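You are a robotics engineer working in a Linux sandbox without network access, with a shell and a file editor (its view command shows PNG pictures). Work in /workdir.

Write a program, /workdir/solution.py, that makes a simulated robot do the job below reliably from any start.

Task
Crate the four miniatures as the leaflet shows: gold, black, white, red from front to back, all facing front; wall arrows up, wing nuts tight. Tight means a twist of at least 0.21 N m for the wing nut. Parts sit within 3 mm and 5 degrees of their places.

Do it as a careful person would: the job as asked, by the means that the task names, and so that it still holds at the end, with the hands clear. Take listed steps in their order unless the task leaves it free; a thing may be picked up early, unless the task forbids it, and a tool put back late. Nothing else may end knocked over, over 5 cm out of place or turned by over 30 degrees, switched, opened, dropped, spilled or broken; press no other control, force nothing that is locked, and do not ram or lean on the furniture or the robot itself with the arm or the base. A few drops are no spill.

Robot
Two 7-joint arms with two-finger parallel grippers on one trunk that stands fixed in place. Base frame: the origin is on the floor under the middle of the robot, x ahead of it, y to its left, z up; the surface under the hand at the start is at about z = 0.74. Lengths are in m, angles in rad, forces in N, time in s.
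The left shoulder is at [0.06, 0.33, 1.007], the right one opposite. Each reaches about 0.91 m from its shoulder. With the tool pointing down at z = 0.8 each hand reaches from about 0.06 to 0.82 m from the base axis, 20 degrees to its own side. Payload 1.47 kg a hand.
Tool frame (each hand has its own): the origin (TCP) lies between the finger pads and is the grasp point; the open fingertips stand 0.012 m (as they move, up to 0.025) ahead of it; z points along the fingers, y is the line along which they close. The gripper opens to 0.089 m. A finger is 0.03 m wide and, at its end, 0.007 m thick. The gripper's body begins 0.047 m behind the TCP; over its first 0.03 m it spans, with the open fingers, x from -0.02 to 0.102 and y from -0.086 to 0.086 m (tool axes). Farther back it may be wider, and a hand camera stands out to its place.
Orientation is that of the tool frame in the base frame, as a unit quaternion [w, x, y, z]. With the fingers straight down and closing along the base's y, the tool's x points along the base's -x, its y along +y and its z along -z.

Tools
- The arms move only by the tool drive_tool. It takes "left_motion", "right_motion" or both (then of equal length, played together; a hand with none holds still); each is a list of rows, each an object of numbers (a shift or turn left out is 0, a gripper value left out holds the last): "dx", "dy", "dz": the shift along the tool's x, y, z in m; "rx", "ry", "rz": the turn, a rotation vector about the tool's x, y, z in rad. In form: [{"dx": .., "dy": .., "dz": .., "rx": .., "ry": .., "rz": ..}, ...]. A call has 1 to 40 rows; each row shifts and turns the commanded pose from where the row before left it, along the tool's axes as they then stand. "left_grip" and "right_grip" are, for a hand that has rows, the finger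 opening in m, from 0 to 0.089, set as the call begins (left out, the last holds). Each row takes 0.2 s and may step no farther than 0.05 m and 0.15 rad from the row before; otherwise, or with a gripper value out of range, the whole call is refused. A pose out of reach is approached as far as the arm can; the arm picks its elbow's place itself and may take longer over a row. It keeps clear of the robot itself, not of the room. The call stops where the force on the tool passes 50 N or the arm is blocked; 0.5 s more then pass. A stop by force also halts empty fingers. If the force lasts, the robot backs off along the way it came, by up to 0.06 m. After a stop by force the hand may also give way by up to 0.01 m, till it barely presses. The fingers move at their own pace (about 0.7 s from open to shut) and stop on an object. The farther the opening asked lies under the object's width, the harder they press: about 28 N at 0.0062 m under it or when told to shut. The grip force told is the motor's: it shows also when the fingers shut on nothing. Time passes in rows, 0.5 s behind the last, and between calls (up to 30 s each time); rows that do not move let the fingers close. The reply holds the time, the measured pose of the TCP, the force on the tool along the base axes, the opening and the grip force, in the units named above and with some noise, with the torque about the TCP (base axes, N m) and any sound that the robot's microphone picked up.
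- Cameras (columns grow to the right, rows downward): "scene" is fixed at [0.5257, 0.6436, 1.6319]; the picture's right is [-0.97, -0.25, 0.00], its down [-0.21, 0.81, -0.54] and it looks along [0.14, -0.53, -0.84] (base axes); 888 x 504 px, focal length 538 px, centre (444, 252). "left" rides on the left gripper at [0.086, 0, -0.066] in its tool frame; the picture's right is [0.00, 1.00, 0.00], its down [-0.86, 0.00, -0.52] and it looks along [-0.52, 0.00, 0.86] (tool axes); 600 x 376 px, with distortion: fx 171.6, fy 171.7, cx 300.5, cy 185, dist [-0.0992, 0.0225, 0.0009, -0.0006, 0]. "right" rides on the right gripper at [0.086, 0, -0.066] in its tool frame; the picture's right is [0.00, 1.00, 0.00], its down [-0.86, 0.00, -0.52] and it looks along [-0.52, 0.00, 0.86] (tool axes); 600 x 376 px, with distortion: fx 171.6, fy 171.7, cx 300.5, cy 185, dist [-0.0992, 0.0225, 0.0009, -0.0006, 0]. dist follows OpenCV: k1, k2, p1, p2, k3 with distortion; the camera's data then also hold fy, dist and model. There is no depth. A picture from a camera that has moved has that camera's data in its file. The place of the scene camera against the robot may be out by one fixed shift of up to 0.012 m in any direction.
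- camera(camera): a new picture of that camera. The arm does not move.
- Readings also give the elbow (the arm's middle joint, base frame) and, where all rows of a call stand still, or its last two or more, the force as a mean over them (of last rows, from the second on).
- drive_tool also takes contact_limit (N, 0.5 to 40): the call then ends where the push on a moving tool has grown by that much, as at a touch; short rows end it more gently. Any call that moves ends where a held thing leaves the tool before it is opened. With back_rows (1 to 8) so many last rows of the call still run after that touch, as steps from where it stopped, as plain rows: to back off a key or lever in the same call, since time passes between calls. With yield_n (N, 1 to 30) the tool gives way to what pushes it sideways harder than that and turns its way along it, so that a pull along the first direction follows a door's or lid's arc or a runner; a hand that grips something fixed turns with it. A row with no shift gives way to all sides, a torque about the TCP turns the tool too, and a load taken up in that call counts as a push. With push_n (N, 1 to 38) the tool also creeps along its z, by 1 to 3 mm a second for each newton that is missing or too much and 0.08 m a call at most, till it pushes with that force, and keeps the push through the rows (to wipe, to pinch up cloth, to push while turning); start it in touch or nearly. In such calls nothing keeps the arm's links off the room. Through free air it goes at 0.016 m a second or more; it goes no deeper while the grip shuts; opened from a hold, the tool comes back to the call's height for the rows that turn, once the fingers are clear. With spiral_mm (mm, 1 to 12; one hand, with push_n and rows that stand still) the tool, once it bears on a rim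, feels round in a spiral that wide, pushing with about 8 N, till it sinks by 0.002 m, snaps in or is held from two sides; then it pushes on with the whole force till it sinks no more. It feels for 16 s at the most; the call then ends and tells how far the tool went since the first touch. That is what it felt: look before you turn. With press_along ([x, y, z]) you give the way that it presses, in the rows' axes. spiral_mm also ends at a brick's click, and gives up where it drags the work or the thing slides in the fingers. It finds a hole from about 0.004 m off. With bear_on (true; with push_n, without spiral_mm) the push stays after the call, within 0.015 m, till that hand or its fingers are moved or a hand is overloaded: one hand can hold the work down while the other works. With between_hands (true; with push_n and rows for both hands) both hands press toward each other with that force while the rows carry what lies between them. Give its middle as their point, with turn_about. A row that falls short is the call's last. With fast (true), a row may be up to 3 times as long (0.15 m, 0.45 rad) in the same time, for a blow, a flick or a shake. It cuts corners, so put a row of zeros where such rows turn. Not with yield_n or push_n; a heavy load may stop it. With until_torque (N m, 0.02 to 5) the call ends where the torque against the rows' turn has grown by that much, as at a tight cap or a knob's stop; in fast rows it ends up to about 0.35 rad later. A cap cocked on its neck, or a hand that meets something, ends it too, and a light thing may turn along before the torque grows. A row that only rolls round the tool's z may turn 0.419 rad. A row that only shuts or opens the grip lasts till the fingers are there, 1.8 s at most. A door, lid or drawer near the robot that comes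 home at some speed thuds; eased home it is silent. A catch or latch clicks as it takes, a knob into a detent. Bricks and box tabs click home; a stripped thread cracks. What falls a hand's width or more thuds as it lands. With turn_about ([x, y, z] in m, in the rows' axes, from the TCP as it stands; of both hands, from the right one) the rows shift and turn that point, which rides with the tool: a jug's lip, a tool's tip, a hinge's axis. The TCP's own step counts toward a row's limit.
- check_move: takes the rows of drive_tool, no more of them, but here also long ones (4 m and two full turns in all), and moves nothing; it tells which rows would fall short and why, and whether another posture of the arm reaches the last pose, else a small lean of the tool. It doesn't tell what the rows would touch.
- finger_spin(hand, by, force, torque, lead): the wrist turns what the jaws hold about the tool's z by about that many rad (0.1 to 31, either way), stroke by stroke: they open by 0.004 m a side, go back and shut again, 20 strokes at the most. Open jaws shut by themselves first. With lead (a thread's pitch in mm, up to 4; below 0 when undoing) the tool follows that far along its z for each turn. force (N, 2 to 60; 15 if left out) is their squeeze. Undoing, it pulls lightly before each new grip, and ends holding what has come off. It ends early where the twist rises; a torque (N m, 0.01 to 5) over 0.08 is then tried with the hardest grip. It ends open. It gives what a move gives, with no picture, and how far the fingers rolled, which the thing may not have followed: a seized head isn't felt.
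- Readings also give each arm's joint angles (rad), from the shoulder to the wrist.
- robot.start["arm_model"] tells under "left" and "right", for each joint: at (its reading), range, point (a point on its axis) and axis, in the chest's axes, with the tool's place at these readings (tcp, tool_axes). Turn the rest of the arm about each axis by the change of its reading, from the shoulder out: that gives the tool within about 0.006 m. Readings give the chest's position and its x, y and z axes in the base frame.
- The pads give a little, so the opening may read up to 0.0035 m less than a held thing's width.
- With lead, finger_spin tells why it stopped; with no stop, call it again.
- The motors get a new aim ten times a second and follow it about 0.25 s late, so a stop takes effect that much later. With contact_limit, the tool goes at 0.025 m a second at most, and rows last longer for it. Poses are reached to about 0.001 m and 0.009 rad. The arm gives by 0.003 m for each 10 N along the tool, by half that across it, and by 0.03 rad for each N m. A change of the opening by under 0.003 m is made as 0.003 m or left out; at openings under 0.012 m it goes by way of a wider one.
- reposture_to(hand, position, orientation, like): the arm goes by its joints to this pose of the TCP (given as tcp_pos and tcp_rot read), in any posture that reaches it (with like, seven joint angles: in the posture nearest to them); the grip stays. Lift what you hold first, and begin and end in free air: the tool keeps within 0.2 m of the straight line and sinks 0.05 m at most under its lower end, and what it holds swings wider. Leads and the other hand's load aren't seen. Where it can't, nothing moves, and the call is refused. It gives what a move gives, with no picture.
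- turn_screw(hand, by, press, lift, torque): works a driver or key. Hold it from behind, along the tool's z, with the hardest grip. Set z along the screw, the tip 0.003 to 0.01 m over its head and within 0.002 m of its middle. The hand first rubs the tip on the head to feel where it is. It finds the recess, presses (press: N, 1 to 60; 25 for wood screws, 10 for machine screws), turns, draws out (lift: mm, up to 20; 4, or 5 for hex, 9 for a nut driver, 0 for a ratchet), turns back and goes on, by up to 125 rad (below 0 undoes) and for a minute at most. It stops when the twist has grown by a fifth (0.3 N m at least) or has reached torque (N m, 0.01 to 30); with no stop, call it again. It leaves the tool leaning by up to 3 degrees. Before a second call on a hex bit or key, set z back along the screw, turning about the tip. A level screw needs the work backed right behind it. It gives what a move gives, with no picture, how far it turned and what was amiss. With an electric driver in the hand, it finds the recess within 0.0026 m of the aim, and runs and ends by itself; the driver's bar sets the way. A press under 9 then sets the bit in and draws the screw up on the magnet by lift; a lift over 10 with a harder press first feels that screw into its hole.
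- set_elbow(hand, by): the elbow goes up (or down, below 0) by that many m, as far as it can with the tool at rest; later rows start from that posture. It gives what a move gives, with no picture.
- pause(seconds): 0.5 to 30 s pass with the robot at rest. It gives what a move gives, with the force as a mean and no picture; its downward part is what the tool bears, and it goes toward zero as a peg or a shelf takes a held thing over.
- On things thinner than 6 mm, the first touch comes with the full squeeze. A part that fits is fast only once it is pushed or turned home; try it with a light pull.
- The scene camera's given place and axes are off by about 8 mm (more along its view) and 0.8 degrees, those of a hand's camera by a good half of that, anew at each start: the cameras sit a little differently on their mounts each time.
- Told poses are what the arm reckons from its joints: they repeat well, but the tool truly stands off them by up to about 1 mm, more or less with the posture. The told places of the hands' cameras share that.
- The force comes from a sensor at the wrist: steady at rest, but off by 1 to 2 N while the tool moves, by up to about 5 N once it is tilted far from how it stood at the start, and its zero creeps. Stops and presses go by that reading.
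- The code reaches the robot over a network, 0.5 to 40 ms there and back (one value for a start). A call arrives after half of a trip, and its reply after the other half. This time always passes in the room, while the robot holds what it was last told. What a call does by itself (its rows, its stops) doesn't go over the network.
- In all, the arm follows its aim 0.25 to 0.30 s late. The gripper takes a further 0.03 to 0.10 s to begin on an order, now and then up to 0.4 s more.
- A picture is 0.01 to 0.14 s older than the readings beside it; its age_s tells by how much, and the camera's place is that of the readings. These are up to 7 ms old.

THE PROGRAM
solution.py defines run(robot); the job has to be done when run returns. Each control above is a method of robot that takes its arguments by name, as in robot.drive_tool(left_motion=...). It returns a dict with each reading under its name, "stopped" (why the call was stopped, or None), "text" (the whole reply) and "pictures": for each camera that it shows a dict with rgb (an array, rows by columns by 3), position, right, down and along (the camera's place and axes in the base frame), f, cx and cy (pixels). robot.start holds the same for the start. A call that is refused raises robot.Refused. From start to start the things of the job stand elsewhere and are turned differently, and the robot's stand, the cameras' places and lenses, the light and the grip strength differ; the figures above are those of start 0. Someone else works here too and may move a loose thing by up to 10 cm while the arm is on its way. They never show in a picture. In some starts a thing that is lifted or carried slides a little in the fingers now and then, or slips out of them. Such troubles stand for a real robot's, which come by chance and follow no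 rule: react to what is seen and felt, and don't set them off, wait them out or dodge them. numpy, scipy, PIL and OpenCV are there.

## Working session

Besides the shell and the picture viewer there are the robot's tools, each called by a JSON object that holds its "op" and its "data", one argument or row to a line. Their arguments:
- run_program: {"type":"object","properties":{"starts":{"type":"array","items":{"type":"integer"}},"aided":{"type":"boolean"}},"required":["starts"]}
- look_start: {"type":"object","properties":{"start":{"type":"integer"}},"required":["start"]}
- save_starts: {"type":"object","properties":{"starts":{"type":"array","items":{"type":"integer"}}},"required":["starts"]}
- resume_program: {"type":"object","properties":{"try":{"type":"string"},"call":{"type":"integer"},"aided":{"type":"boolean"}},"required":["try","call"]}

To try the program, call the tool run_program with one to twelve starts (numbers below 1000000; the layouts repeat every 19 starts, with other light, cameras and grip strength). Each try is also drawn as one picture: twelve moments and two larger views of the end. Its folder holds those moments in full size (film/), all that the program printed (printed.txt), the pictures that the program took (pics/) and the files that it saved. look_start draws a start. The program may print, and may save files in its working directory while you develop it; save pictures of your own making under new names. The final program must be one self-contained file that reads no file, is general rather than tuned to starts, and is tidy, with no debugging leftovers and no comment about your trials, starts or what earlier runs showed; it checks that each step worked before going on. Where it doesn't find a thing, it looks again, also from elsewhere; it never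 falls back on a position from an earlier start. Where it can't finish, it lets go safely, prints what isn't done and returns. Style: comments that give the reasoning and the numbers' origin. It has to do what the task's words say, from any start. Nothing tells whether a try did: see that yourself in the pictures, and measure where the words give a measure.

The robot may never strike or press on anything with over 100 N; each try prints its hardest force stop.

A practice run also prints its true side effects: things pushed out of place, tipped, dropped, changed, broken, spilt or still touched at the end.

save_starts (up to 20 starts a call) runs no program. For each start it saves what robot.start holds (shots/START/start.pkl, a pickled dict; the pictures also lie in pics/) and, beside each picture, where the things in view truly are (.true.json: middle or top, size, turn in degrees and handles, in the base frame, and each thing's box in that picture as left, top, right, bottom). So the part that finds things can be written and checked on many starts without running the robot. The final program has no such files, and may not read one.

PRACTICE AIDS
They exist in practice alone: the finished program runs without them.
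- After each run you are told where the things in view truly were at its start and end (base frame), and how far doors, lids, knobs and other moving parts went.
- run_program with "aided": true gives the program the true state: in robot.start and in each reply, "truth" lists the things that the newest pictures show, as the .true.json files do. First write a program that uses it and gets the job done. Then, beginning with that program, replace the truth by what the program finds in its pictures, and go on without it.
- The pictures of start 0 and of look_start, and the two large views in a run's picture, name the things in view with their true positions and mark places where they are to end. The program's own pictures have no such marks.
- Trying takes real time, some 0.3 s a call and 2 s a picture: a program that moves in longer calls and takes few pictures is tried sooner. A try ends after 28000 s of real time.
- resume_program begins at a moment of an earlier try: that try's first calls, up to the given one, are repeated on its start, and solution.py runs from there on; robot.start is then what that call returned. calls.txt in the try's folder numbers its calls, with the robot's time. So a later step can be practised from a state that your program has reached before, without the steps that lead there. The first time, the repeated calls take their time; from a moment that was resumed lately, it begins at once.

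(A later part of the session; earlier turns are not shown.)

```bash
cd /workdir && cat src/70_job.py
```

```text
# ------------------------------------------------------------------ the cell: moving about and looking

class Lost(Exception):
    """A part is gone for good, so the job can't be finished."""


def missing(part):
    """The trouble of a part that isn't where it was thought to be.  Unless it is packed, it has to be sought."""
    part.lost = part.seat is None
    return Trouble(f"the {part.kind} is not where it should be")


LOOSE_PARTS = {"lid": 1, "blue comb": 2, "black comb": 2, "batten": 2, "nut": 4}
# How far fits may move a camera's mount, and the board or the crate; both stand level.
MOUNT_SLACK = (0.005, 0.005, 0.005, 0.01, 0.01, 0.01)
LEVEL = (0.004, 0.004, 0.003, 0.002, 0.002, 0.02)
# How far they may move the crate between two looks, and the camera of an arm that looks on,
# which truly stands up to 1 mm off its readings.
NUDGED = (0.003, 0.003, 0.001, 0.002, 0.002, 0.02)
ASKEW = (0.001, 0.001, 0.001, 0.004, 0.004, 0.004)
# Tries at the crate, as (guess, slack, reaches): where it was, a little turned, and as after a knock.
NEAR_TRIES = [(np.eye(4), NUDGED, (5, 3, 2))] + [(turn(z=yaw * DEG), NUDGED, (14, 9, 5, 3, 2)) for yaw in (0, 3, -3, 6, -6)]
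FAR_TRIES = [(flat(x * MM, y * MM, 0, yaw * DEG), np.multiply(NUDGED, (3, 3, 1, 1, 1, 5)), (24, 18, 14, 9, 5, 3, 2))
             for x, y in [(0, 0)] + list(20 * np.array(CORNERS)) for yaw in (10, -10, 0, 20, -20)]
NUT_SCORE = 0.2         # nuts score 0.25 to 0.7, marks on the bench under 0.2


def note(*a): pass


class Cell:
    """The arms, and what they have found on the bench."""

    def __init__(self, robot):
        self.robot = robot
        self.arms = self.left, self.right = [Arm(robot, hand) for hand in ("left", "right")]
        self.room = Room(self.arms)
        self.things = self.room.things
        self.board = self.crate = self.edges = None

    def parts(self, kind, placed=False):
        return [t for t in self.things if t.kind == kind and (t.seat is not None) == placed]

    def arrange(self, things=(), poses=()):
        """Gives things these poses; what is packed goes along with the crate."""
        for thing, pose in zip(things, poses):
            thing.pose = pose
        for part in self.things:
            if part.seat is not None:
                part.pose = self.crate.pose @ part.seat

    def swing(self, arm, angles):
        """Takes an arm to a posture past the other one as it stands.  False if it didn't get there."""
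        carried = [(gripper_shape(arm.opening), np.eye(4))] + ([(arm.held.shape, arm.held.pose)] if arm.held else [])
        theirs = arm.other.hull(arm.other.angles)
        # A route that was planned from a few mm away may have become a little narrower.
        route = next(filter(None, (self.room.route(arm, arm.angles, angles, carried, theirs, share=s) for s in (1, 0.7))), None)
        if not route:
            return False
        arrived = all(map(arm.swing, route))
        arm.parked = arrived and angles is arm.park
        return arrived

    def go(self, arm, angles):
        """Takes an arm to a posture, with the other one parked."""
        arm.retreat()
        if angles is not arm.park and not arm.other.parked:
            self.go(arm.other, arm.other.park)
        for _ in range(3):
            if self.swing(arm, angles):
                return
            note('go failed', arm.hand, arm.angles, angles, arm.reply['stopped'])
            arm.parked = False
            arm.move(shift(z=0.04) @ arm.pose, contact_limit=10)
        raise Trouble(f"the {arm.hand} arm found no way")

    def look_at(self, arm, point, distance, yaw):
        """A list with one picture of a point, or with none if the arm can't look there."""
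        angles = self.room.camera_posture(arm, np.array(point), distance, yaw * DEG)
        if angles is None:
            return []
        self.go(arm, angles)
        return [arm.look()]

    def scan(self, arm, spots, distance):
        """Pictures of (x, y, yaw) spots on the board."""
        return [view for x, y, yaw in spots
                for view in self.look_at(arm, apply(self.board.pose, (x, y, 0)), distance, yaw)]

    def place_board(self, views):
        pose = find_board(views, 0.74 + BOARD_THICK * MM)
        if pose is not None:
            self.board = Thing("board", pose)
            for arm in self.arms:
                arm.mount.colour = mat_colour([v for v in views if v.hand == arm.hand], self.board)
            self.edges = bench_edges(views, self.board)
            self.room.furnish(self.board, *self.edges)
        return pose is not None

    def others(self, part):
        return [t for t in self.things if t is not part and t.hand is None]

    def chart(self, views, cell, around=None, but=None):
        """A chart of the bench, or of 0.25 m of it round a point; what is known on it, and where something can lie."""
        xs, ys = (self.edges[0] - 0.05, 0.27), (self.edges[1], 0.47)
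        if around is not None:
            xs, ys = (np.clip(np.add(at, (-0.25, 0.25)), *limits)
                      for at, limits in zip(apply(inverse(self.board.pose), around), (xs, ys)))
        known = [t for t in self.others(but) if t is not self.board]
        chart = Chart(self.board.pose, xs, ys, cell, views, known)
        return chart, known, (chart.xs[:, None] > self.edges[0] + 0.005) & (chart.xs[:, None] < 0.2) & (chart.ys > self.edges[1] + 0.02)

    def find(self, kind, views, count, around=None, but=None):
        """Up to that many parts of a kind that lie on the board or the bench and are not known yet."""
        chart, known, allowed = self.chart(views, 2 * MM if kind == "nut" else 3 * MM, around, but)
        if kind == "nut":
            return [nut for score, nut in search_nuts(chart, self.board, known, allowed, count)[:count] if score > NUT_SCORE]
        return search(kind, chart, self.board, known + [self.board], allowed, count)

    def survey(self):
        """Finds the board, calibrates the cameras on it and on the crate, and finds all parts.
        Returns the pictures."""
        views = [arm.view(self.robot.start["pictures"][arm.hand]) for arm in self.arms]
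        if not self.place_board(views):
            for arm in self.arms:
                arm.swing(arm.park)
                views.append(arm.look())
            if not self.place_board(views):
                raise Trouble("the board is not in sight")
        # Until the parts are known, all over the board counts as taken up to the studs' height.
        self.things.append(Thing("fixture", self.board.pose, Shape([box((-200, 200), (-500, 430), (0, 140), drawn=False)])))
        views += self.scan(self.right, [(0, -0.25, 0)], 0.42) + self.scan(self.left, [(0, 0.25, 0)], 0.42)
        self.place_board(views)
        racked = [Thing(kind, pose) for kind in ("miniature", "wall") for pose in rack_places(kind, self.board)]
        self.things[:] = [self.board] + racked
        self.crate = self.spot_crate(views)
        self.things.append(self.crate)
        views += self.scan(self.left, [(0.05, 0.27, 0), (-0.05, 0.27, 0), (-0.15, 0.27, 0)], 0.32)
        middle = apply(self.crate.pose, (0, 0, 0.06))
        for arm, yaws in ((self.left, (70, 0, -100)), (self.right, (100, 0, -70))):
            views += [view for yaw in yaws for view in self.look_at(arm, middle - (0.04, 0, 0), 0.26, yaw)]
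        self.calibrate(views[2:])
        views += self.scan(self.right, [(-0.09, -0.16, 0), (0.08, -0.2, 20), (0.06, -0.4, 20), (-0.09, -0.4, 0)], 0.28)
        self.sort_racks(racked, views[2:])
        self.find_loose(views[2:], LOOSE_PARTS)
        return views[2:]

    def spot_crate(self, views):
        """The crate's floor is a wooden square like the lid, but lies nearer the board's middle."""
        chart, _, allowed = self.chart(views, 4 * MM)
        wood, shown = chart.draw(lambda view: [likeness(view, "wood", "bench")], FLOOR * MM)
        (score, place), = chart.rectangles(wood, 1 - wood, shown, (0.176, 0.176), np.arange(-20, 21, 4) * DEG,
                                           (np.abs(chart.xs[:, None]) < 0.1) & (np.abs(chart.ys) < 0.12), 1)
        note('crate', score, as_six(inverse(self.board.pose) @ place) * 1000)
        if score < 0.15:
            raise Trouble("the crate is not in sight")
        return Thing("crate", place)

    def calibrate(self, views):
        """The mounts are up to 20 mm off.  Crate and board bring them close; only then are the fingers,
        which lie so near that they shift by many pixels, found where the model has them."""
        free = {self.crate: LEVEL, self.board: LEVEL, **{arm.mount: MOUNT_SLACK for arm in self.arms}}
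        known, before, tries = [self.crate, self.board], [thing.pose for thing in free], []
        # Colour places the crate only within 20 mm.  A true fit finds over 0.65 of its edges, a false one under 0.5.
        for x, y in ((0, 0), (15, 0), (-15, 0), (0, 15), (0, -15), (30, 0), (-30, 0)):
            self.arrange(free, [before[0] @ shift(x * MM, y * MM)] + before[1:])
            for targets, reaches in ((known, (14, 9, 5, 3)), (known + [v.gripper for v in views], (8, 5, 3, 2))):
                support = fit(views, targets, free, self.things, reaches)
            note('calibrated', x, y, np.round([s[0] for s in support[:4]], 2))
            tries.append((min(support[0][0], support[1][0]), [thing.pose for thing in free]))
            if tries[-1][0] > 0.62:
                break
        support, poses = max(tries, key=lambda t: t[0])
        if support < 0.5:
            raise Trouble("the cameras could not be calibrated")
        self.arrange(free, poses)
        self.edges = bench_edges(views, self.board)
        self.room.furnish(self.board, *self.edges)

    def sort_racks(self, racked, views):
        """Measures what stands in the racks, and tells the miniatures' colours and which way each part faces."""
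        places = [pose for kind in ("miniature", "wall") for pose in rack_places(kind, self.board)]
        for part, part.pose in zip(racked, places):
            support = fit(nearest_views(views, part.middle, 4), [part], {part: slack_at_rest(part)}, self.things)[0][0]
            note(part.kind, round(support, 2))
        if not name_frames(self.parts("miniature"), views, self.things):
            raise Trouble("the miniatures are not in sight")
        for part in racked:
            views = self.inspect(part, views, 0.05)
            part.stray = not rests_plainly(part, self.board)

    def inspect(self, plate, views, enough):
        """Tells which way round a plate is.  While the pictures show too little, it looks at each face
        in turn.  Returns all pictures."""
        for side in (1, -1, None):
            if orient(plate, views, self.others(plate)) > enough or side is None:
                return views
            normal = plate.pose[:3, 1] * (1, 1, 0) * np.sign(plate.pose[0, 1])
            views = views + self.look_at(self.nearer_arm(plate.middle), plate.middle + 0.13 * side * normal - (0.03, 0, 0), 0.2, 0)

    def find_loose(self, views, counts):
        """Finds the parts that lie about; for any that are missing, it looks again from elsewhere."""
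        for spots in ([], [(-0.14, -0.05, 40), (-0.14, -0.3, -40), (0.1, -0.3, 50), (0, -0.48, -30)], [(-0.14, 0.15, 0), (0, 0.3, 40)]):
            for x, y, yaw in spots:
                views = views + self.scan(self.right if y < 0 else self.left, [(x, y, yaw)], 0.25)
            missing = {kind: count - sum(t.kind == kind for t in self.things) for kind, count in counts.items()}
            for kind, count in missing.items():
                found = self.find(kind, views, count) if count and views else []
                self.things += found
                missing[kind] -= len(found)
            note('missing', missing)
            if not any(missing.values()):
                return

    def refine(self, views, rise):
        """Fits all parts and both mounts together, on a board that has been felt to lie this much higher."""
        for thing in self.things:
            thing.pose = shift(z=rise) @ thing.pose
        for arm in self.arms:
            arm.mount.pose = shift(z=-rise) @ arm.mount.pose
        self.board.pose = flat(*self.board.pose[:3, 3], yaw_of(self.board.pose))
        bed(self.crate, self.board)
        parts = [t for t in self.things if t.kind in GRIPS and t.kind != "nut"]
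        free = {t: slack_at_rest(t, overhangs(t, self.board)) for t in parts}
        free.update({t: np.multiply(LEVEL, (1, 1, 0, 0, 0, 1)) for t in (self.crate, self.board)})
        free.update({arm.mount: MOUNT_SLACK for arm in self.arms})
        fit(views, parts + [self.crate, self.board], free, self.things, (4, 3, 2, 2))
        for thing in parts:
            bed(thing, self.board)
        self.room.furnish(self.board, *self.edges)
        note('refined', [as_six(inverse(TOLD_MOUNT) @ a.mount.pose) * 1000 for a in self.arms])

    def free_spots(self, part, room, zones=()):
        """Upright poses on the mat, this far clear of all else and outside the zones; first those that both arms reach easily."""
        racks = Thing("racks", self.board.pose, Shape([box((-140, 140), (140, 400), (0, 20), drawn=False)]))
        others = [t for t in self.things if t not in (part, self.board) and t.hand is None] + [racks]
        spots = [self.board.pose @ flat(x * MM, y * MM, 0, yaw * DEG)
                 for x in range(-140, 141, 20) for y in range(-400, 141, 10) for yaw in (0, 90)[:1 + (part.kind != "nut")]]
        # A nut needs room for a slanting hand; long parts are laid close by the crate, to leave that room.
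        beside = 0.22 if part.kind == "nut" else 0.1
        spots.sort(key=lambda spot: np.hypot((spot[0, 3] - 0.44) / 2, spot[1, 3] - self.crate.pose[1, 3] + beside))
        given = []
        for spot in spots:
            skin = apply(spot, part.shape.skin)
            if ((np.abs(apply(inverse(self.board.pose), skin)[:, :2]) / MM < MAT).all()
                    and all(np.abs(spot - earlier).max() > 0.025 for earlier in given)
                    and all(t.distance(skin) > room for t in others) and all(zone.distance(skin) > 0 for zone in zones)):
                given.append(spot)
                yield spot

    def nearer_arm(self, point):
        return self.left if point[1] > 0.05 else self.right

    def ground(self, point):
        """What a nut at this point lies on: the board, or in its stead the top of the packed lid.
        Returns that, and the things that stand out over it."""
        for lid in self.parts("lid", True):
            top = lid.pose @ shift(z=LID_THICK * MM)
            if point[2] > top[2, 3]:
                over = [(t, [s for s in t.shape.solids if apply(t.pose, s.corners)[:, 2].max() > top[2, 3] + 3 * MM])
                        for t in self.things if t.seat is not None or t is self.crate]
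                return Thing("board", top), [Thing(t.kind, t.pose, Shape(solids)) for t, solids in over if solids]
        return self.board, self.others(self.board)

    def look_closer(self, nut):
        """From 0.15 m a pixel is 1 mm, which a nut needs."""
        arm, (ground, things) = self.nearer_arm(nut.middle), self.ground(nut.middle)
        views = [view for yaw in (0, 70, -70) for view in self.look_at(arm, nut.middle, 0.15, yaw)]
        score, found = settle_nut(shift(*nut.middle), views, ground, [t for t in things if t is not nut]) if views else (1, nut)
        note('   closer %.2f' % score, nut.middle * 1000, '->', found.middle * 1000, 'x', found.pose[:3, 0], 'z', found.pose[:3, 2], [v.n for v in views])
        if score < NUT_SCORE / 2:       # in doubt, the fingers will tell
            raise missing(nut)
        nut.pose, nut.vague = found.pose, False
        bed(nut, ground)

    def shell(self):
        """The crate, and the parts on top that hide most of it from above once it is shut."""
        return [self.crate] + self.parts("lid", True) + self.parts("batten", True)

    def follow_crate(self, views, but=None):
        """Measures the crate anew.  A true fit finds 0.65 to 0.85 of its edges, a false one under 0.6."""
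        bed(self.crate, self.board)
        free = {self.crate: NUDGED, **{v.mount: ASKEW for v in views if v.watched}}
        before = [thing.pose for thing in free]
        best, poses = 0.5, before
        for number, (guess, free[self.crate], reaches) in enumerate(NEAR_TRIES + FAR_TRIES):
            far = number >= len(NEAR_TRIES)
            if best > (0.55 if far else 0.65):
                break
            self.arrange(free, [before[0] @ guess] + before[1:])
            supports, counts = np.transpose(fit(views, [t for t in self.shell() if t is not but], free, self.things, reaches))
            if counts.sum() <= 100:
                break
            if np.average(supports, weights=counts) > max(best + 0.01, 0.62 * far):
                best, poses = np.average(supports, weights=counts), [thing.pose for thing in free]
        self.arrange(free, poses)
        note('   crate', '%.2f %d' % (best, counts.sum()), number, as_six(inverse(before[0]) @ self.crate.pose) * 1000, 'views', [v.n for v in views])

    def spot_nut(self, nut, views, place):
        """The pose of a nut near a place, or None: on the board or the bench, on the lid, or slipped over a stud."""
        chart, known, allowed = self.chart(views, 2 * MM, place, nut)
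        found = search_nuts(chart, self.board, known, allowed, 1)
        lid, things = self.ground(self.crate.middle + (0, 0, 0.1))
        if lid is not self.board:
            chart = Chart(lid.pose, (-0.09, 0.09), (-0.09, 0.09), 2 * MM, views, things)
            found += search_nuts(chart, lid, things, (np.abs(chart.grid[..., :2]) < 0.083).all(-1), 1)
            for (x, y), yaw in itertools.product(CORNERS, range(0, 180, 20)):
                guess = Thing("nut", self.crate.pose @ seat_at(STUD * x, STUD * y, NUT_SEAT + LET_GO["nut"], yaw))
                if np.linalg.norm((guess.middle - place)[:2]) < 0.01:
                    (support, count), = fit(views, [guess], {guess: (0.0005, 0.0005, 0.002, 0.02, 0.02, 0.2)}, known, (3, 2, 2))
                    found.append((support * (support > 0.55 and count > 100), guess))
        score, found = max(found, key=lambda f: f[0], default=(0, None))
        note('   nut %.2f' % score)
        return found.pose if score > NUT_SCORE else None

    def spot(self, part, views, place, fell):
        """The pose of a larger part near a place, or None.  Most drop straight down, or back into a rack."""
        guesses = [fell, part.pose] + [seat for seat in (self.crate.pose @ s.seat for s in LEAFLET if s.kind == part.kind)
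                                       if np.linalg.norm((seat - fell)[:2, 3]) < 0.015]
        if part.kind in LOOSE_PARTS:
            guesses += [found.pose for found in self.find(part.kind, views, 1, place, part)]
        else:
            guesses += [rack @ shift(x) for rack in rack_places(part.kind, self.board) for x in (-0.012, 0, 0.012)
                        if np.linalg.norm((rack - fell)[:2, 3]) < 0.05]
        return locate(part.kind, views, self.others(part), place, guesses)

    def seek(self, part):
        """Finds a part that has fallen or been moved: round its last place, or else anywhere on the bench.
        Returns the pictures that show it."""
        fell = part.pose
        part.pose = shift(z=self.board.pose[2, 3] - part.extent[0][2]) @ fell
        places = apply(self.board.pose, [(x, y, 0) for x, y in ((-0.08, -0.35), (0.05, -0.15), (-0.15, 0), (0.05, 0.15), (0, 0.35))])
        for place in [part.middle] + sorted(places, key=lambda place: np.linalg.norm(place - part.middle)):
            # Five pictures from all sides; over the crate they are taken from higher up.
            over_crate = np.abs(place - self.crate.middle)[:2].max() < 0.14
            point = np.r_[place[:2], self.board.pose[2, 3] + (0.12 if over_crate else 0.0 if part.kind == "nut" else 0.05)]
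            views = [view for x, y, yaw in ((-0.03, 0, 0), (0.05, 0.12, -20), (-0.14, 0.1, -20), (-0.14, -0.1, 20), (0.05, -0.12, 20))
                     for view in self.look_at(self.nearer_arm(place), point + (x, y, 0), 0.25, yaw)]
            if len(views) > 1:
                self.follow_crate(views)
                pose = self.spot_nut(part, views, place) if part.kind == "nut" else self.spot(part, views, place, fell)
                note('SOUGHT', part.kind, place * 1000, None if pose is None else (pose[:3, 3] * 1000, pose[2, :3]), [v.n for v in views])
                if pose is not None:
                    break
        else:
            raise Lost(f"a {part.kind} can't be found")
        part.pose, part.lost, part.sought, part.vague = pose, False, True, part.kind == "nut"
        if part.kind not in LOOSE_PARTS:
            part.pose = min(likenesses(part.kind, pose), key=lambda like: gap(fell, like)[1])
            # Lying, it shows only one face; standing, it has to show its sun or its arrows.
            self.inspect(part, views, 0.1 if abs(pose[2, 1]) < 0.5 else -1)
        if part.kind == "nut":
            part.stray = part.extent[0][2] > self.ground(part.middle)[0].pose[2, 3] + 0.01
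            part.vague = not part.stray
        else:
            part.stray = not rests_plainly(part, self.board)
            if not part.stray and part.kind in LOOSE_PARTS:
                bed(part, self.board)
        note('   stray', part.stray)
        return views

    def doubt_neighbours(self, part, views):
        """What lies round a part may have been moved too.  A part in its place shows 0.55 to 0.8 of its edges, the bare place under 0.4."""
        for other in self.others(part):
            if other.kind in LOOSE_PARTS and other.seat is None and np.linalg.norm(other.middle - part.middle) < 0.16:
                model = Thing(other.kind, other.pose)
                (support, count), = fit(views, [model], {model: slack_at_rest(model) / 3}, self.others(other), (3, 2))
                other.lost |= support < 0.4 and count > 200
                note('   neighbour', other.kind, other.middle * 1000, '%.2f %d' % (support, count), 'DOUBT' * bool(other.lost))
```

```bash
cd /workdir && cat src/80_handle.py
```

```text
# ------------------------------------------------------------------ handling parts

# How far a fit may move a part in its seat, and one in the fingers (in the tool's axes).
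SEATED = (0.002, 0.002, 0.002, 0.02, 0.02, 0.02)
GRIPPED = np.array((0.003, 0.0002, 0.003, 0.003, 0.04, 0.003))
# Aims (mm) for a part that catches on the rim of its seat; the errors of sight stay under 1.5 mm.
FEELS = [(0, 0), (0, 0)] + [(r * np.cos(a), r * np.sin(a)) for r in (0.8, 1.5) for a in np.arange(6) * 2.4 + r]


def gripping(arm, part):
    """Whether the shut jaws stand as wide as the part."""
    hold = part.move.hold
    return max(hold.width - hold.give, EMPTY) < arm.opening < hold.width + 0.002


def between_pads(pose, hold):
    """A part's pose on the tool as the pads allow it: centred and in line with them, but slid and swung at will."""
    return nudge(as_six(pose @ hold.pose) * (1, 0, 1, 0, 1, 0)) @ inverse(hold.pose)


class Handler(Cell):
    """Takes parts up and sets them down."""

    def watch(self, worker, way, point):
        """Brings the idle arm to look on from the side: a hand's own camera sees a flat part
        only edge on, and can't tell how it has swung or slid between the pads."""
        lowest = worker.linkage.solve(way.poses[0], way.angles)
        theirs = np.vstack([worker.hull(angles) for angles in (worker.angles, lowest) if angles is not None])
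        for angles in itertools.islice(self.room.watch_postures(worker.other, point, theirs), 4):
            if self.swing(worker.other, angles):
                break
        note('   watch', not worker.other.parked, worker.other.pose[:3, 3] - point)

    def observe(self, arm):
        """The working hand's picture, and the other's if it is looking on."""
        views = [arm.look()]
        if not arm.other.parked:
            views.append(arm.other.look())
            views[1].watched, views[1].mount = views[0], copy.copy(views[1].mount)
        return views

    def measure(self, part, views):
        """Measures the crate, and against it a part that is held or packed.  False if the part isn't seen there."""
        self.follow_crate(views, part)
        before, slack, guesses = part.pose, np.array(SEATED), [part.pose]
        if part.hand:
            # It may have slid down by some mm, and swung.  A nut is too small to be measured better than it was gripped.
            slack = (GRIPPED.reshape(2, 3) @ np.abs(before[:3, :3])).ravel()
            slack *= (0.2, 1, 1, 1, 0.3, 1) if part.kind == "nut" else 1
            guesses = [turn(y=swung * DEG) @ between_pads(shift(*-slid * MM * views[0].tool[2, :3]) @ before, part.move.hold)
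                       for slid, swung in ((0, 0), (4, 0), (8, 0), (4, 6), (4, -6), (12, 0))[:2 if part.kind == "nut" else 6]]
        best, pose = 0.0, before
        for part.pose in guesses:
            reaches = (8, 5, 3, 2) if part.hand and part.kind != "nut" else (4, 2)
            (support, count), = fit(views, [part], {part: slack}, self.things, reaches)
            if support > best + 0.03:
                best, pose = support, part.pose
            if best > 0.65:
                break
        seen = best > 0.45 and count > 30
        part.pose = pose if seen else before
        if seen:
            free = {self.crate: np.multiply(NUDGED, 0.5), part: slack / 2, **{v.mount: ASKEW for v in views if v.watched}}
            fit(views, [t for t in self.shell() if t is not part] + [part], free, self.things, (2, 2))
        part.seat = None if part.hand else inverse(self.crate.pose) @ part.pose
        note('   ', part.kind, '%.2f %d' % (best, count), as_six(part.pose @ part.move.hold.pose if part.hand else part.seat) * 1000)
        self.arrange()
        return seen

    def check_hold(self, arm):
        if not gripping(arm, arm.held):
            raise Trouble(f"the {arm.held.kind} has twisted in the fingers")

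    def creep(self, arm, *goals):
        """Moves where nothing should be touched, slowly enough to stop softly if something is."""
        if not arm.move(*goals, step=5 * MM, contact_limit=8):
            raise Trouble(f"the {arm.hand} hand was stopped on its way down")

    def descend(self, arm, way, height):
        """Comes down a way until this high over its end."""
        self.go(arm, way.angles)
        arm.exit = way.poses
        self.creep(arm, *[pose for pose in way.poses[::-1] if pose[2, 3] > way.poses[0][2, 3] + height - MM])

    def probe(self, arm, way):
        """Feels down with shut fingers at the end of a way.  Returns the height at which the tips touch, or None."""
        try:
            self.descend(arm, way, 0)
        except Trouble:
            return None
        rest = arm.read("contact_force")[2]
        for _ in range(18):
            arm.move(shift(z=-MM) @ arm.aim)
            if arm.read("contact_force")[2] > rest + 2:
                return arm.pose[2, 3] - tip_reach(0)
        return None

    def touch_mat(self):
        """Sight leaves the board's height open by 4 mm, too much for a nut.  A touch on a free spot settles it, if a picture
        then shows that nothing has been put there; or else the lowest of four.  Returns how much higher it lies than was seen."""
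        arm, nut, heights, view = self.right, Thing("nut", np.eye(4)), [], None

        def bare(spot):
            pixels = view.pixels(apply(spot, [(12 * x * MM, 12 * y * MM, 0) for x, y in CORNERS]))
            return view.colours(pixels, likeness(view, "mat")).mean() > 0.5

        arm.grip(0)
        for spot in self.free_spots(nut, 0.012):
            way = (view is None or bare(spot)) and self.room.way_to(arm, nut, spot, holds("nut")[0])
            if way:
                heights.append(self.probe(arm, way))
                arm.retreat()
                view, nut.pose = arm.look(), spot
                note('TOUCH', heights[-1] and (heights[-1] * 1000, (heights[-1] - self.board.pose[2, 3]) * 1000), spot[:2, 3] * 1000, bare(spot), view.n)
                if heights[-1] and bare(spot) or len(heights) == 4:
                    break
                self.doubt_neighbours(nut, [view])
        if not any(heights):
            raise Trouble("the mat is not where it was seen")
        return min(filter(None, heights)) - self.board.pose[2, 3]

    def confirm(self, part, view):
        """Measures a part anew where it lies.  False if it isn't there: true fits find 0.42 to 0.9 of its edges, false ones under 0.3."""
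        if part.seat is not None:
            self.measure(part, [view])
            return True
        if part.stray:      # it has just been measured from five sides
            return True
        before, small, tries = part.pose, part.kind == "nut", []
        for part.pose in rockings(before) if small else [before]:
            tries += [(*fit([view], [part], {part: slack_at_rest(part)}, self.things, (4, 3, 2) if small else (8, 5, 3, 2))[0], part.pose)]
        support, count, part.pose = max(tries, key=lambda t: t[0])
        note('   confirm', '%.2f %d' % (support, count), as_six(inverse(before) @ part.pose) * 1000, 'views', view.n)
        seen = support > 0.35 and count >= 20
        part.pose = part.pose if seen else before
        if small:
            bed(part, self.ground(part.middle)[0])
        return seen or count < 20

    def reach_round(self, arm, part, move):
        """Brings the open fingers round a part, from 40 mm away.  False if something stops them."""
        back, stages = move.source.back, move.hold.stages
        tool = part.pose @ (stages[0][0] if stages else move.hold.pose)
        # A part that leans would drop when the upper finger pushes it, so the lower one meets it first.
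        tool = tool @ shift(y=MM * np.sign(tool[2, 1]) * (abs(tool[2, 1]) > 0.15 and not stages))
        # A lying nut's wings may touch the ground, so the fingers feel for that and stay just over it, also as they shut.
        lying, grows = part.kind == "nut" and abs(part.pose[2, 2]) < 0.7, tip_reach(0.018) - tip_reach(arm.opening)
        if arm.move(shift(*0.04 * back) @ tool, shift(*6 * MM * back) @ tool, step=5 * MM, contact_limit=6):
            if lying:       # pushed aside by the first finger, it would swivel out of the grip
                tool = arm.centre(shift(z=6 * MM) @ tool) @ tool
            arm.move(shift(z=-(2.5 * MM + grows) * lying) @ tool, step=MM, contact_limit=4)
            if lying:
                note('   ground', (arm.pose[:3, 3] - tool[:3, 3]) * 1000, arm.read('contact_force'))
                arm.move(shift(z=MM + grows) @ arm.aim)
        note('   down', as_six(inverse(tool) @ arm.pose) * 1000, arm.read('contact_force'), arm.reply['stopped'], 'q3 %.2f' % arm.angles[2])
        if (arm.pose - tool)[:3, 3] @ back > 3 * MM:
            return False
        for pose, opening in stages[1:]:
            arrived = arm.move(part.pose @ pose, step=3 * MM, contact_limit=12)
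            note('   scoop', arrived, arm.read('contact_force'), arm.opening)
            if not arrived:
                return False
            if move.hold.width < opening < arm.opening - 5 * MM:
                arm.grip(opening)
        return True

    def come_over(self, arm, part, way):
        """Comes down to 60 mm over a part, for a last look in case someone has moved it."""
        arm.retreat()
        arm.grip(way.opening)
        self.descend(arm, way, 0.06)
        if not self.confirm(part, arm.look()):
            raise missing(part)

    def grasp(self, part, move):
        """Shuts the fingers on a part."""
        arm, way, part.move = move.arm, move.source, move
        self.come_over(arm, part, way)
        if self.reach_round(arm, part, move):
            arm.grip(0)
            note('   shut %.1f' % (arm.opening * 1000), arm.read('contact_force'), arm.read('gripper_force'))
            if gripping(arm, part):
                return
            arm.grip(way.opening)
        self.room.failures.append(way.poses[0])
        arm.move(shift(*0.03 * way.back) @ arm.aim, step=5 * MM)
        raise missing(part)

    def pick(self, part, move):
        """Takes a part up into free air."""
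        arm, lift = move.arm, move.lift
        self.grasp(part, move)
        # Whatever leans on it will have moved.
        for other in self.others(part):
            other.lost |= other.stray and self.room.clearance([(other.shape, other.pose)], self.others(part) + self.room.fixtures) < 0.01
        part.refuge = (move.goal, move.target) if part.stray else (part.pose, move.source)
        upright = part.pose[2, 2] > 0.7
        part.pose = inverse(move.hold.pose) if move.hold.stages else between_pads(inverse(arm.pose) @ part.pose, move.hold)
        arm.held, arm.exit, part.hand, part.seat, part.stray = part, lift.poses, arm.hand, None, False
        if "comb" in part.kind and upright:
            part.shape = comb_shape(part.kind, round(arm.opening / MM + 0.5))
        arm.move(shift(*0.025 * lift.back) @ arm.aim, step=6 * MM)
        note('   lifted', arm.read('contact_force'), arm.opening)
        arm.retreat()
        self.check_hold(arm)

    def stand_up(self, nut):
        """Measures a loose nut, and tips it onto its base if it is lying and there is room for that."""
        if nut.vague:
            self.look_closer(nut)
        sweep = nut_roll(nut.pose) and self.room.sweep(nut, nut.pose)
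        if sweep:
            arm = sweep.arm
            self.come_over(arm, nut, sweep.way)
            first, *others = [nut.pose @ pose for pose in sweep.poses]
            self.creep(arm, shift(z=0.01) @ first)
            extra = arm.centre(shift(z=6 * MM) @ first)
            arm.move(*[extra @ tool for tool in [first] + others], step=2 * MM, contact_limit=4)
            note('TIP', nut_roll(nut.pose), arm.hand, nut.middle * 1000, arm.read('contact_force'), arm.reply['stopped'])
            arm.move(shift(z=0.02) @ arm.aim, step=5 * MM)
            nut.pose = nut.pose @ sweep.upright
            self.look_closer(nut)
        return bool(sweep)

    def shove(self, part, slide, by):
        """Pushes a part along.  It may turn on the way, so it has to be sought."""
        arm, tool, end = slide.arm, slide.way.poses[0], slide.end.poses[0]
        before = part.middle
        self.come_over(arm, part, slide.way)
        extra = shift(*(part.middle - before)[:2])
        self.creep(arm, shift(z=0.03) @ extra @ tool)
        arm.move(extra @ tool, step=3 * MM, contact_limit=4)
        if arm.pose[2, 3] < tool[2, 3] + 2 * MM:
            arm.move(shift(z=max(arm.pose[2, 3] - tool[2, 3], 0)) @ extra @ end, step=4 * MM, contact_limit=6)
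        note('   slid', (arm.pose - tool)[:3, 3] * 1000, arm.read('contact_force'), arm.reply['stopped'])
        arm.move(shift(*-3 * MM * unit(by)) @ arm.aim, shift(*-3 * MM * unit(by) + (0, 0, 0.03)) @ arm.aim, step=5 * MM)
        arm.exit, part.pose, part.lost = slide.end.poses, shift(*by) @ part.pose, True
        arm.retreat()

    def release(self, arm, opening):
        arm.let_go()
        arm.grip(opening)
        note('   open', arm.read('contact_force'))
        if abs(arm.aim[2, 1]) > 0.5:        # a tipped part lies on the lower finger, which is drawn out from under it
            arm.move(arm.aim @ shift(z=-0.03), step=4 * MM)
        arm.move(shift(z=0.02) @ arm.aim, step=5 * MM)

    def lower(self, arm, tool, entry, beyond=4 * MM):
        """Lowers the tool by feel to a pose and a little beyond.  Returns how far above the pose it ended.
        A stop takes effect 0.25 s late, so the rows are short wherever a touch is likely."""
        rest = arm.read("contact_force")
        legs = [(entry - 4 * MM, MM), (3 * MM, 4 * MM)] if entry > 0.01 else []
        legs, eased = legs + [(-beyond, MM)], 0
        while legs and eased < 6:
            height, step = legs[0]
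            if arm.move(shift(z=height) @ tool, step=step, contact_limit=4):
                legs.pop(0)
                continue
            aside = (arm.read("contact_force") - rest) * (1, 1, 0)
            note('   stop', (arm.pose[:3, 3] - tool[:3, 3]) * 1000, arm.read('contact_force') - rest)
            if np.linalg.norm(aside) < 1.5:
                break
            # It binds in its guides: give way to that, at the arm's 0.15 mm for each newton and a little more.
            tool, eased = shift(*0.25 * MM * aside) @ tool, eased + 1
        note('   lowered', (arm.pose[:3, 3] - tool[:3, 3]) * 1000, arm.read('contact_force') - rest, 'q3 %.2f' % arm.angles[2])
        return arm.pose[2, 3] - tool[2, 3]

    def set_down(self, arm, goal, way):
        """Sets the held part down by feel: a plate in a rack, any other on the mat."""
        part = arm.held
        if part.kind in RACK_DEPTH:
            entry = RACK_DEPTH[part.kind] * MM
            if not self.insert(arm, way, lambda: goal, entry, entry - 5 * MM):
                self.lower(arm, goal @ inverse(part.pose), entry)
        else:
            self.descend(arm, way, 0.04)
            tool = goal @ inverse(part.pose)
            if arm.move(shift(z=6 * MM) @ tool, step=4 * MM, contact_limit=4):
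                self.lower(arm, tool, 0)
        self.release(arm, way.opening)
        # A plate may have toppled, and a part that was let go on its edge has rolled.
        part.vague, part.lost = part.kind == "nut", part.kind in RACK_DEPTH or np.abs(goal[2, :3]).max() < 0.99
        arm.retreat()

    def allowance(self, kind, seat):
        """The seat, moved as the parts under it have settled within their play."""
        if kind == "miniature":
            (y0, x0), (y1, x1) = sorted(tuple(t.seat[1::-1, 3]) for t in self.parts("black comb", True))
            return shift((x0 + x1) / 2) @ seat @ turn(z=-(x1 - x0) / (y1 - y0))
        if kind == "blue comb":
            tops = [apply(t.seat, [(-seat[1, 3], 0, FRAME_HEIGHT * MM)])[0, 0] for t in self.parts("miniature", True)]
            return shift(np.mean(tops)) @ seat
        return seat

    def insert(self, arm, way, place, entry, enough):
        """Brings the held part down between its guides, which begin at the height entry.  place() gives its goal,
        which moves as the crate is measured.  True once it has come within enough of that."""
        part = arm.held
        self.go(arm, way.angles)
        self.check_hold(arm)
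        self.watch(arm, way, place()[:3, 3] + (0, 0, entry))
        self.measure(part, self.observe(arm))
        arm.exit = way.poses
        for feel in FEELS[:3 if part.kind == "nut" else None]:
            def aim():
                return shift(*np.array(feel) * MM) @ place() @ inverse(part.pose)

            above = [pose for pose in way.poses[::-1] if arm.aim[2, 3] > pose[2, 3] > aim()[2, 3] + entry + 0.03]
            self.creep(arm, *above, shift(z=entry + 10 * MM) @ aim())
            self.check_hold(arm)
            self.measure(part, self.observe(arm))
            tool = arm.centre(shift(z=entry + 3 * MM) @ aim()) @ aim()
            # A wall is let go in its grooves, with nothing under it to feel for.
            height = self.lower(arm, tool, entry, 0 if entry > 0.1 else 4 * MM)
            if part.kind == "nut" and height > enough:
                # The robot's own search is quicker, and by now the crate is too heavy to be dragged along by it.
                before = arm.pose
                arm.drive([arm.aim] * 2, push_n=4, spiral_mm=4)
                height = arm.pose[2, 3] - tool[2, 3]
                note('   spiralled', (arm.pose - before)[:3, 3] * 1000, height * 1000, arm.read('contact_force'))
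            self.check_hold(arm)
            if height < enough:
                note('   feel', feel)
                return True
            arm.move(shift(z=tool[2, 3] + entry + 8 * MM - arm.aim[2, 3]) @ arm.aim, step=8 * MM)
        return False

    def leave(self, part, move):
        """Lets go of a part in its seat and measures how it sits.  False if it isn't seen there."""
        self.release(move.arm, move.target.opening)
        move.arm.retreat()
        part.seat = inverse(self.crate.pose) @ shift(z=-LET_GO[part.kind] * MM) @ part.pose
        self.arrange()
        return self.measure(part, self.observe(move.arm))

    def drag(self, part, goal):
        """Slides the crate over the mat to a pose, held by one of its own parts."""
        move = self.room.best_move(part, part.pose, [goal @ part.seat])
        if not move:
            raise Trouble("the crate can't be slid")
        arm = move.arm
        self.grasp(part, move)
        start, slide = arm.pose, goal @ inverse(self.crate.pose)
        # Pushed at the lid's height it would tip, so once shut it is carried just clear of the mat.
        # It weighs 12 N, for which the arm gives by 4 mm.
        arm.move(shift(z=9 * MM * (part.kind == "lid")) @ arm.aim, step=2 * MM)
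        note('   raised', (arm.pose - start)[:3, 3] * 1000, arm.read('contact_force'), arm.read('moment'))
        arm.move(flat(*slide[:2, 3], 0, yaw_of(slide)) @ arm.aim, step=4 * MM, contact_limit=25)
        note('   dragged', as_six(slide) * 1000, (arm.pose[:3, 3] - start[:3, 3]) * 1000, arm.read('contact_force'), arm.read('moment'), arm.opening, arm.reply['stopped'])
        arm.move(shift(z=start[2, 3] - arm.aim[2, 3] - MM) @ arm.aim, step=MM)
        note('   set', (arm.pose - start)[:3, 3] * 1000, arm.read('contact_force'), arm.read('moment'))
        self.arrange([self.crate], [arm.pose @ inverse(start) @ self.crate.pose])
        arm.grip(move.target.opening)
        arm.exit = move.target.poses
        arm.retreat()
        self.follow_crate([arm.look()])


# ------------------------------------------------------------------ screwing a nut down

# Open by 19 mm, the fingers make a fork that clears the nut's body by 3 mm a side and meets the wings
# after 0.55 rad.  The fingertips go in at 4 mm over the batten, and back over the wings at 29 mm.
FORK, PLAY, FORK_LOW, FORK_HIGH = 0.019, 0.55, 4.0, 29.0
# A stroke runs this far to each side of the middle of the wrist's range, which leaves 1.1 rad for tightening.
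STROKE = (np.pi + PLAY) / 2
# Torques in N m: a nut runs at 0.03; the task asks 0.21, and the reading is good to about 0.03.
SNUG, TIGHT = 0.1, 0.3


class Fastener(Handler):
    def spanner(self, arm, nut, height, roll):
        """The upright tool over a nut's stud; at roll 0 the wrist is in the middle of its range."""
        stud = apply(self.crate.pose, nut.seat[:3, 3])
        x, y, _ = stud - arm.linkage.shoulder
        return pointing_down(stud + (0, 0, height * MM + tip_reach(FORK)), np.arctan2(y, x) - roll)

    def roll_of(self, arm, nut, pose):
        return wrap(yaw_of(self.spanner(arm, nut, 0, 0)) - yaw_of(pose))

    def start_thread(self, arm, nut, seat):
        """A third of a turn under a light push (1 mm of the arm's give is 3 N) makes the thread take."""
        # The nut has found the stud better than the camera could, once the arm has given way to any push from the side.
        if np.linalg.norm(arm.read("contact_force")[:2]) > 3:
            arm.move(shift(*0.15 * MM * arm.read("contact_force")[:2]) @ arm.aim)
        found = apply(arm.pose, nut.pose[:3, 3]) - apply(self.crate.pose, seat[:3, 3])
        self.arrange([self.crate], [shift(*found[:2]) @ self.crate.pose])
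        nut.seat = shift(*seat[:3, 3])
        self.go(arm.other, arm.other.park)
        arm.move(shift(z=-MM) @ arm.aim)
        arm.roll(min(2.1, 2.8 - self.roll_of(arm, nut, arm.aim)), 0.2, until_torque=2 * SNUG)
        note('   started', arm.pose[:3, 3] * 1000, arm.read('contact_force'), arm.read('moment'), arm.opening, arm.reply['stopped'])
        self.release(arm, FORK)
        self.mark_wings(nut, arm.aim)

    def mark_wings(self, nut, pose):
        nut.seat = flat(*nut.seat[:3, 3], yaw_of(inverse(self.crate.pose) @ pose))
        self.arrange()

    def engage(self, arm, nut):
        """Winds the wrist back over the wings and lowers the fork round them.  Returns the roll."""
        for error in (0, 0.5, -0.5, 1.0, -1.0, 1.5):
            roll = (self.roll_of(arm, nut, nut.pose) + error + 2.4) % np.pi - 2.4
            now = self.roll_of(arm, nut, arm.aim)
            arm.move(self.spanner(arm, nut, FORK_HIGH, now))
            arm.roll(roll - now)
            if abs(arm.angles[2]) > 0.5:
                # The elbow has drifted.  The swing that sets it upright dips by about 12 mm on its way.
                high = self.spanner(arm, nut, FORK_HIGH + 30, roll)
                angles = arm.linkage.solve(high)
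                note('   elbow', arm.angles, angles)
                if angles is not None and arm.move(high):
                    arm.swing(angles)
                arm.move(self.spanner(arm, nut, FORK_HIGH, roll))
            if arm.move(self.spanner(arm, nut, FORK_LOW, roll), step=5 * MM, contact_limit=4):
                return roll
            note('   fork blocked', arm.pose[:3, 3] * 1000 - nut.pose[:3, 3] * 1000, arm.read('contact_force'), error)
        arm.retreat()
        raise Trouble("the fingers don't go round the nut")

    def screw_down(self, nut):
        """Half a turn a stroke till the nut is snug, which takes six turns; then it is tightened."""
        arm = nut.move.arm
        if np.linalg.norm(arm.pose[:3, 3] - nut.middle) > 0.04:
            arm.grip(FORK)
            self.descend(arm, nut.move.target, 0.06)
            self.follow_crate([arm.look()])
        while nut.turns < 10:
            roll = self.engage(arm, nut)
            idle = arm.read("moment")[2]
            ran = arm.roll(STROKE - roll, until_torque=SNUG)
            end = self.roll_of(arm, nut, arm.aim)
            nut.turns += max(end - PLAY - roll, 0.1) / (2 * np.pi)
            self.mark_wings(nut, arm.aim @ turn(z=-PLAY))
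            note('   stroke %.2f' % nut.turns, 'roll %.2f %.2f' % (roll, end), arm.pose[:3, 3] * 1000, arm.read('contact_force'), arm.read('moment'), arm.opening, 'q3 %.2f' % arm.angles[2], ran)
            if not ran and self.tighten(arm, nut, idle):
                note('   TIGHT after %.2f turns' % nut.turns)
                nut.tight = True
                arm.retreat()
                return
        raise Trouble("the nut doesn't take on its thread")

    def tighten(self, arm, nut, idle):
        """Open jaws would be prised apart, so they shut on the nut's body, and the wings come to bear on the pads.
        The torque is read at rest after each small step; it rises by 5 N m a rad at the most."""
        arm.roll(-0.3)
        arm.grip(0)
        torque, steps = 0.0, 0
        while torque < TIGHT and self.roll_of(arm, nut, arm.aim) < 2.85 and steps < 30:
            arm.roll(np.clip((TIGHT + 0.04 - torque) / 5, 0.015, 0.06))
            torque, steps = arm.read("moment")[2] - idle, steps + 1
        note('   torque %.2f' % torque, 'idle', idle, 'steps', steps, 'roll %.3f' % self.roll_of(arm, nut, arm.pose), arm.read('contact_force'), arm.opening)
        # Across the shut pads the wings stand 0.3 rad behind.
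        self.mark_wings(nut, arm.aim @ turn(z=-0.3))
        arm.roll(-0.1)
        arm.grip(FORK)
        arm.roll(-0.2)
        return torque >= TIGHT
```

```bash
cd /workdir && sed -n 1,45p src/10_geometry.py && sed -n 222,253p src/40_arm.py && sed -n 112,160p src/55_locate.py
```

```text
"""Crates four framed miniatures as the leaflet shows.

Leaflet order: black combs, miniatures, blue combs, walls, lid, battens, wing nuts.

Every part has a small solid model.  The hand cameras are calibrated against the
crate and their own fingers, and a part's pose comes from fitting its model's edges
to the pictures: where it lies, how it sits in the fingers, and where it ended up.
The crate stands loose and slides under about 2 N, so it is measured anew before
each placement and parts are lowered by feel.

Lengths are in m; sizes of parts are written in mm and were measured from rectified
close-ups.  A pose is a 4x4 matrix.
"""
import collections
import copy
import functools
import itertools

import cv2
import numpy as np
from scipy.spatial import ConvexHull
from scipy.spatial.transform import Rotation

MM = 0.001
DEG = np.pi / 180


# ------------------------------------------------------------------ poses

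def shift(x=0.0, y=0.0, z=0.0):
    pose = np.eye(4)
    pose[:3, 3] = x, y, z
    return pose


def turn(x=0.0, y=0.0, z=0.0):
    """The pose that turns by this rotation vector."""
    pose = np.eye(4)
    pose[:3, :3] = cv2.Rodrigues(np.array([x, y, z], float))[0]
    return pose


def nudge(six):
    """Three shifts and a rotation vector as a pose."""
    return shift(*six[:3]) @ turn(*six[3:])
    def swing(self, angles):
        """Goes to a posture by its joints, as rows would let the elbow wander toward the room's wall.
        It goes in pieces: on a long swing the robot picks a path of its own."""
        start, self.parked = self.angles, False
        count = int(np.abs((angles - start) * (1, 1, 1, 1, 1.4, 1.4, 0.6)).max() / 1.2) + 1
        for piece in np.linspace(start, angles, count + 1)[1:]:
            goal = self.linkage.forward(piece)[0]
            quaternion = np.roll(Rotation.from_matrix(goal[:3, :3]).as_quat(), 1)
            try:
                reply = self.robot.reposture_to(hand=self.hand, position=(goal[:3, 3] - self.offset).tolist(),
                                                orientation=quaternion.tolist(), like=piece.tolist())
            except self.robot.Refused as refusal:
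                note('REFUSED', self.angles, piece, refusal)
                return False
            if not self.arrive(reply, goal):
                return False
        return True

    def grip(self, opening):
        self.drive([self.aim], opening)

    def look(self):
        return self.view(self.robot.camera(camera=self.hand)["pictures"][self.hand])

    def view(self, picture):
        camera = shift(*picture["position"])
        axes = np.array([picture[k] for k in ("right", "down", "along")]).T
        camera[:3, :3] = Rotation.from_matrix(axes).as_matrix()
        tool = camera @ inverse(self.told)
        change = tool[:3, 3] - self.pose[:3, 3]
        self.offset, self.aim = self.offset + change, shift(*change) @ self.aim
        return View(picture, self.hand, self.mount, tool, self.opening)
    return [pose @ shift(*middle) @ turn(*t.as_rotvec()) @ shift(*-middle) for t in turns]


def orient(plate, views, things):
    """Gives a miniature or a wall that one of its likenesses which the pictures bear out best.
    Returns how well they do; in doubt it stays as it was, but right way up."""
    before, scores = plate.pose, []
    poses = likenesses(plate.kind, before)
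    for plate.pose in poses:
        evidence = (frame_evidence if plate.kind == "miniature" else wall_evidence)(plate, views, things)
        scores.append(evidence + 0.02 * plate.pose[2, 2] - 0.002 * gap(before, plate.pose)[1])
    plate.pose = poses[np.argmax(scores)]
    note('   orient', plate.kind, plate.colour, np.round(scores, 2), 'turned' * int(gap(before, plate.pose)[1] > 1))
    return max(scores)


TUMBLED = (0.005, 0.005, 0.005, 0.06, 0.06, 0.06)


def locate(kind, views, things, near, guesses=()):
    """The pose of a part that lies in any way within 0.25 m of a point, or None.  Each stray edge is taken for
    one of its own, the part is turned about that edge, and the best matches are fitted along with the guesses."""
    sketches, (middle, size) = [Sketch(view, things) for view in views], bulk(kind)
    ground = min(t.extent[0][2] for t in things) - 4 * MM
    edges = stray_edges(sketches, np.r_[near[:2] - 0.25, ground], np.r_[near[:2] + 0.25, ground + 0.33])
    poses = np.vstack([p for edge in edges for p in blocks_along(edge, size)] + [np.zeros((0, 4, 4))])
    poses = poses[poses[:, 2, 3] - np.abs(poses[:, 2, :3]) @ size / 2 > ground]
    scores, bare = block_scores(poses, size, sketches), [~view.covered([t for t in things if t.kind != "board"]) for view in views]

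    def judge(pose, reaches):
        part = Thing(kind, pose)
        (support, count), = fit(views, [part], {part: TUMBLED}, things, reaches)
        skin = apply(part.pose, part.shape.skin)
        sunk = max(0, ground - skin[:, 2].min(), -min(t.distance(skin) for t in things) - 3 * MM)
        # Gaps between other things can have the right outline, but show the mat; a painted hill covers under 0.4.
        shown = np.concatenate([likeness(view, "mat")[view.outline(part) & free] for view, free in zip(views, bare)])
        return support * count / (count + 100) - 20 * sunk - max(shown.sum() / (len(shown) + 50) - 0.4, 0), part

    tries = [judge(pose, (8, 5, 3, 2)) for pose in guesses]
    for _ in range(min(len(poses), 12)):
        best = poses[scores.argmax()]
        tries.append(judge(best @ shift(*-middle), (6, 3, 2)))
        note('     try %.2f %.2f' % (scores.max(), tries[-1][0]), tries[-1][1].middle * 1000, tries[-1][1].pose[2, :3])
        alike = np.abs(np.abs(best[:3, :3].T @ poses[:, :3, :3]) @ size - size).max(1) < 0.02
        scores[alike & (np.linalg.norm(poses[:, :3, 3] - best[:3, 3], axis=1) < 0.012)] = 0
    tries = [judge(pose, (4, 3, 2)) for _, part in sorted(tries, key=lambda t: -t[0])[:2] for pose in likenesses(kind, part.pose)]
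    score, part = max(tries, key=lambda t: t[0], default=(0, None))
    note('   located %.2f' % score, part and (part.middle * 1000, part.pose[2, :3]))
    return part.pose if score > 0.45 else None
```

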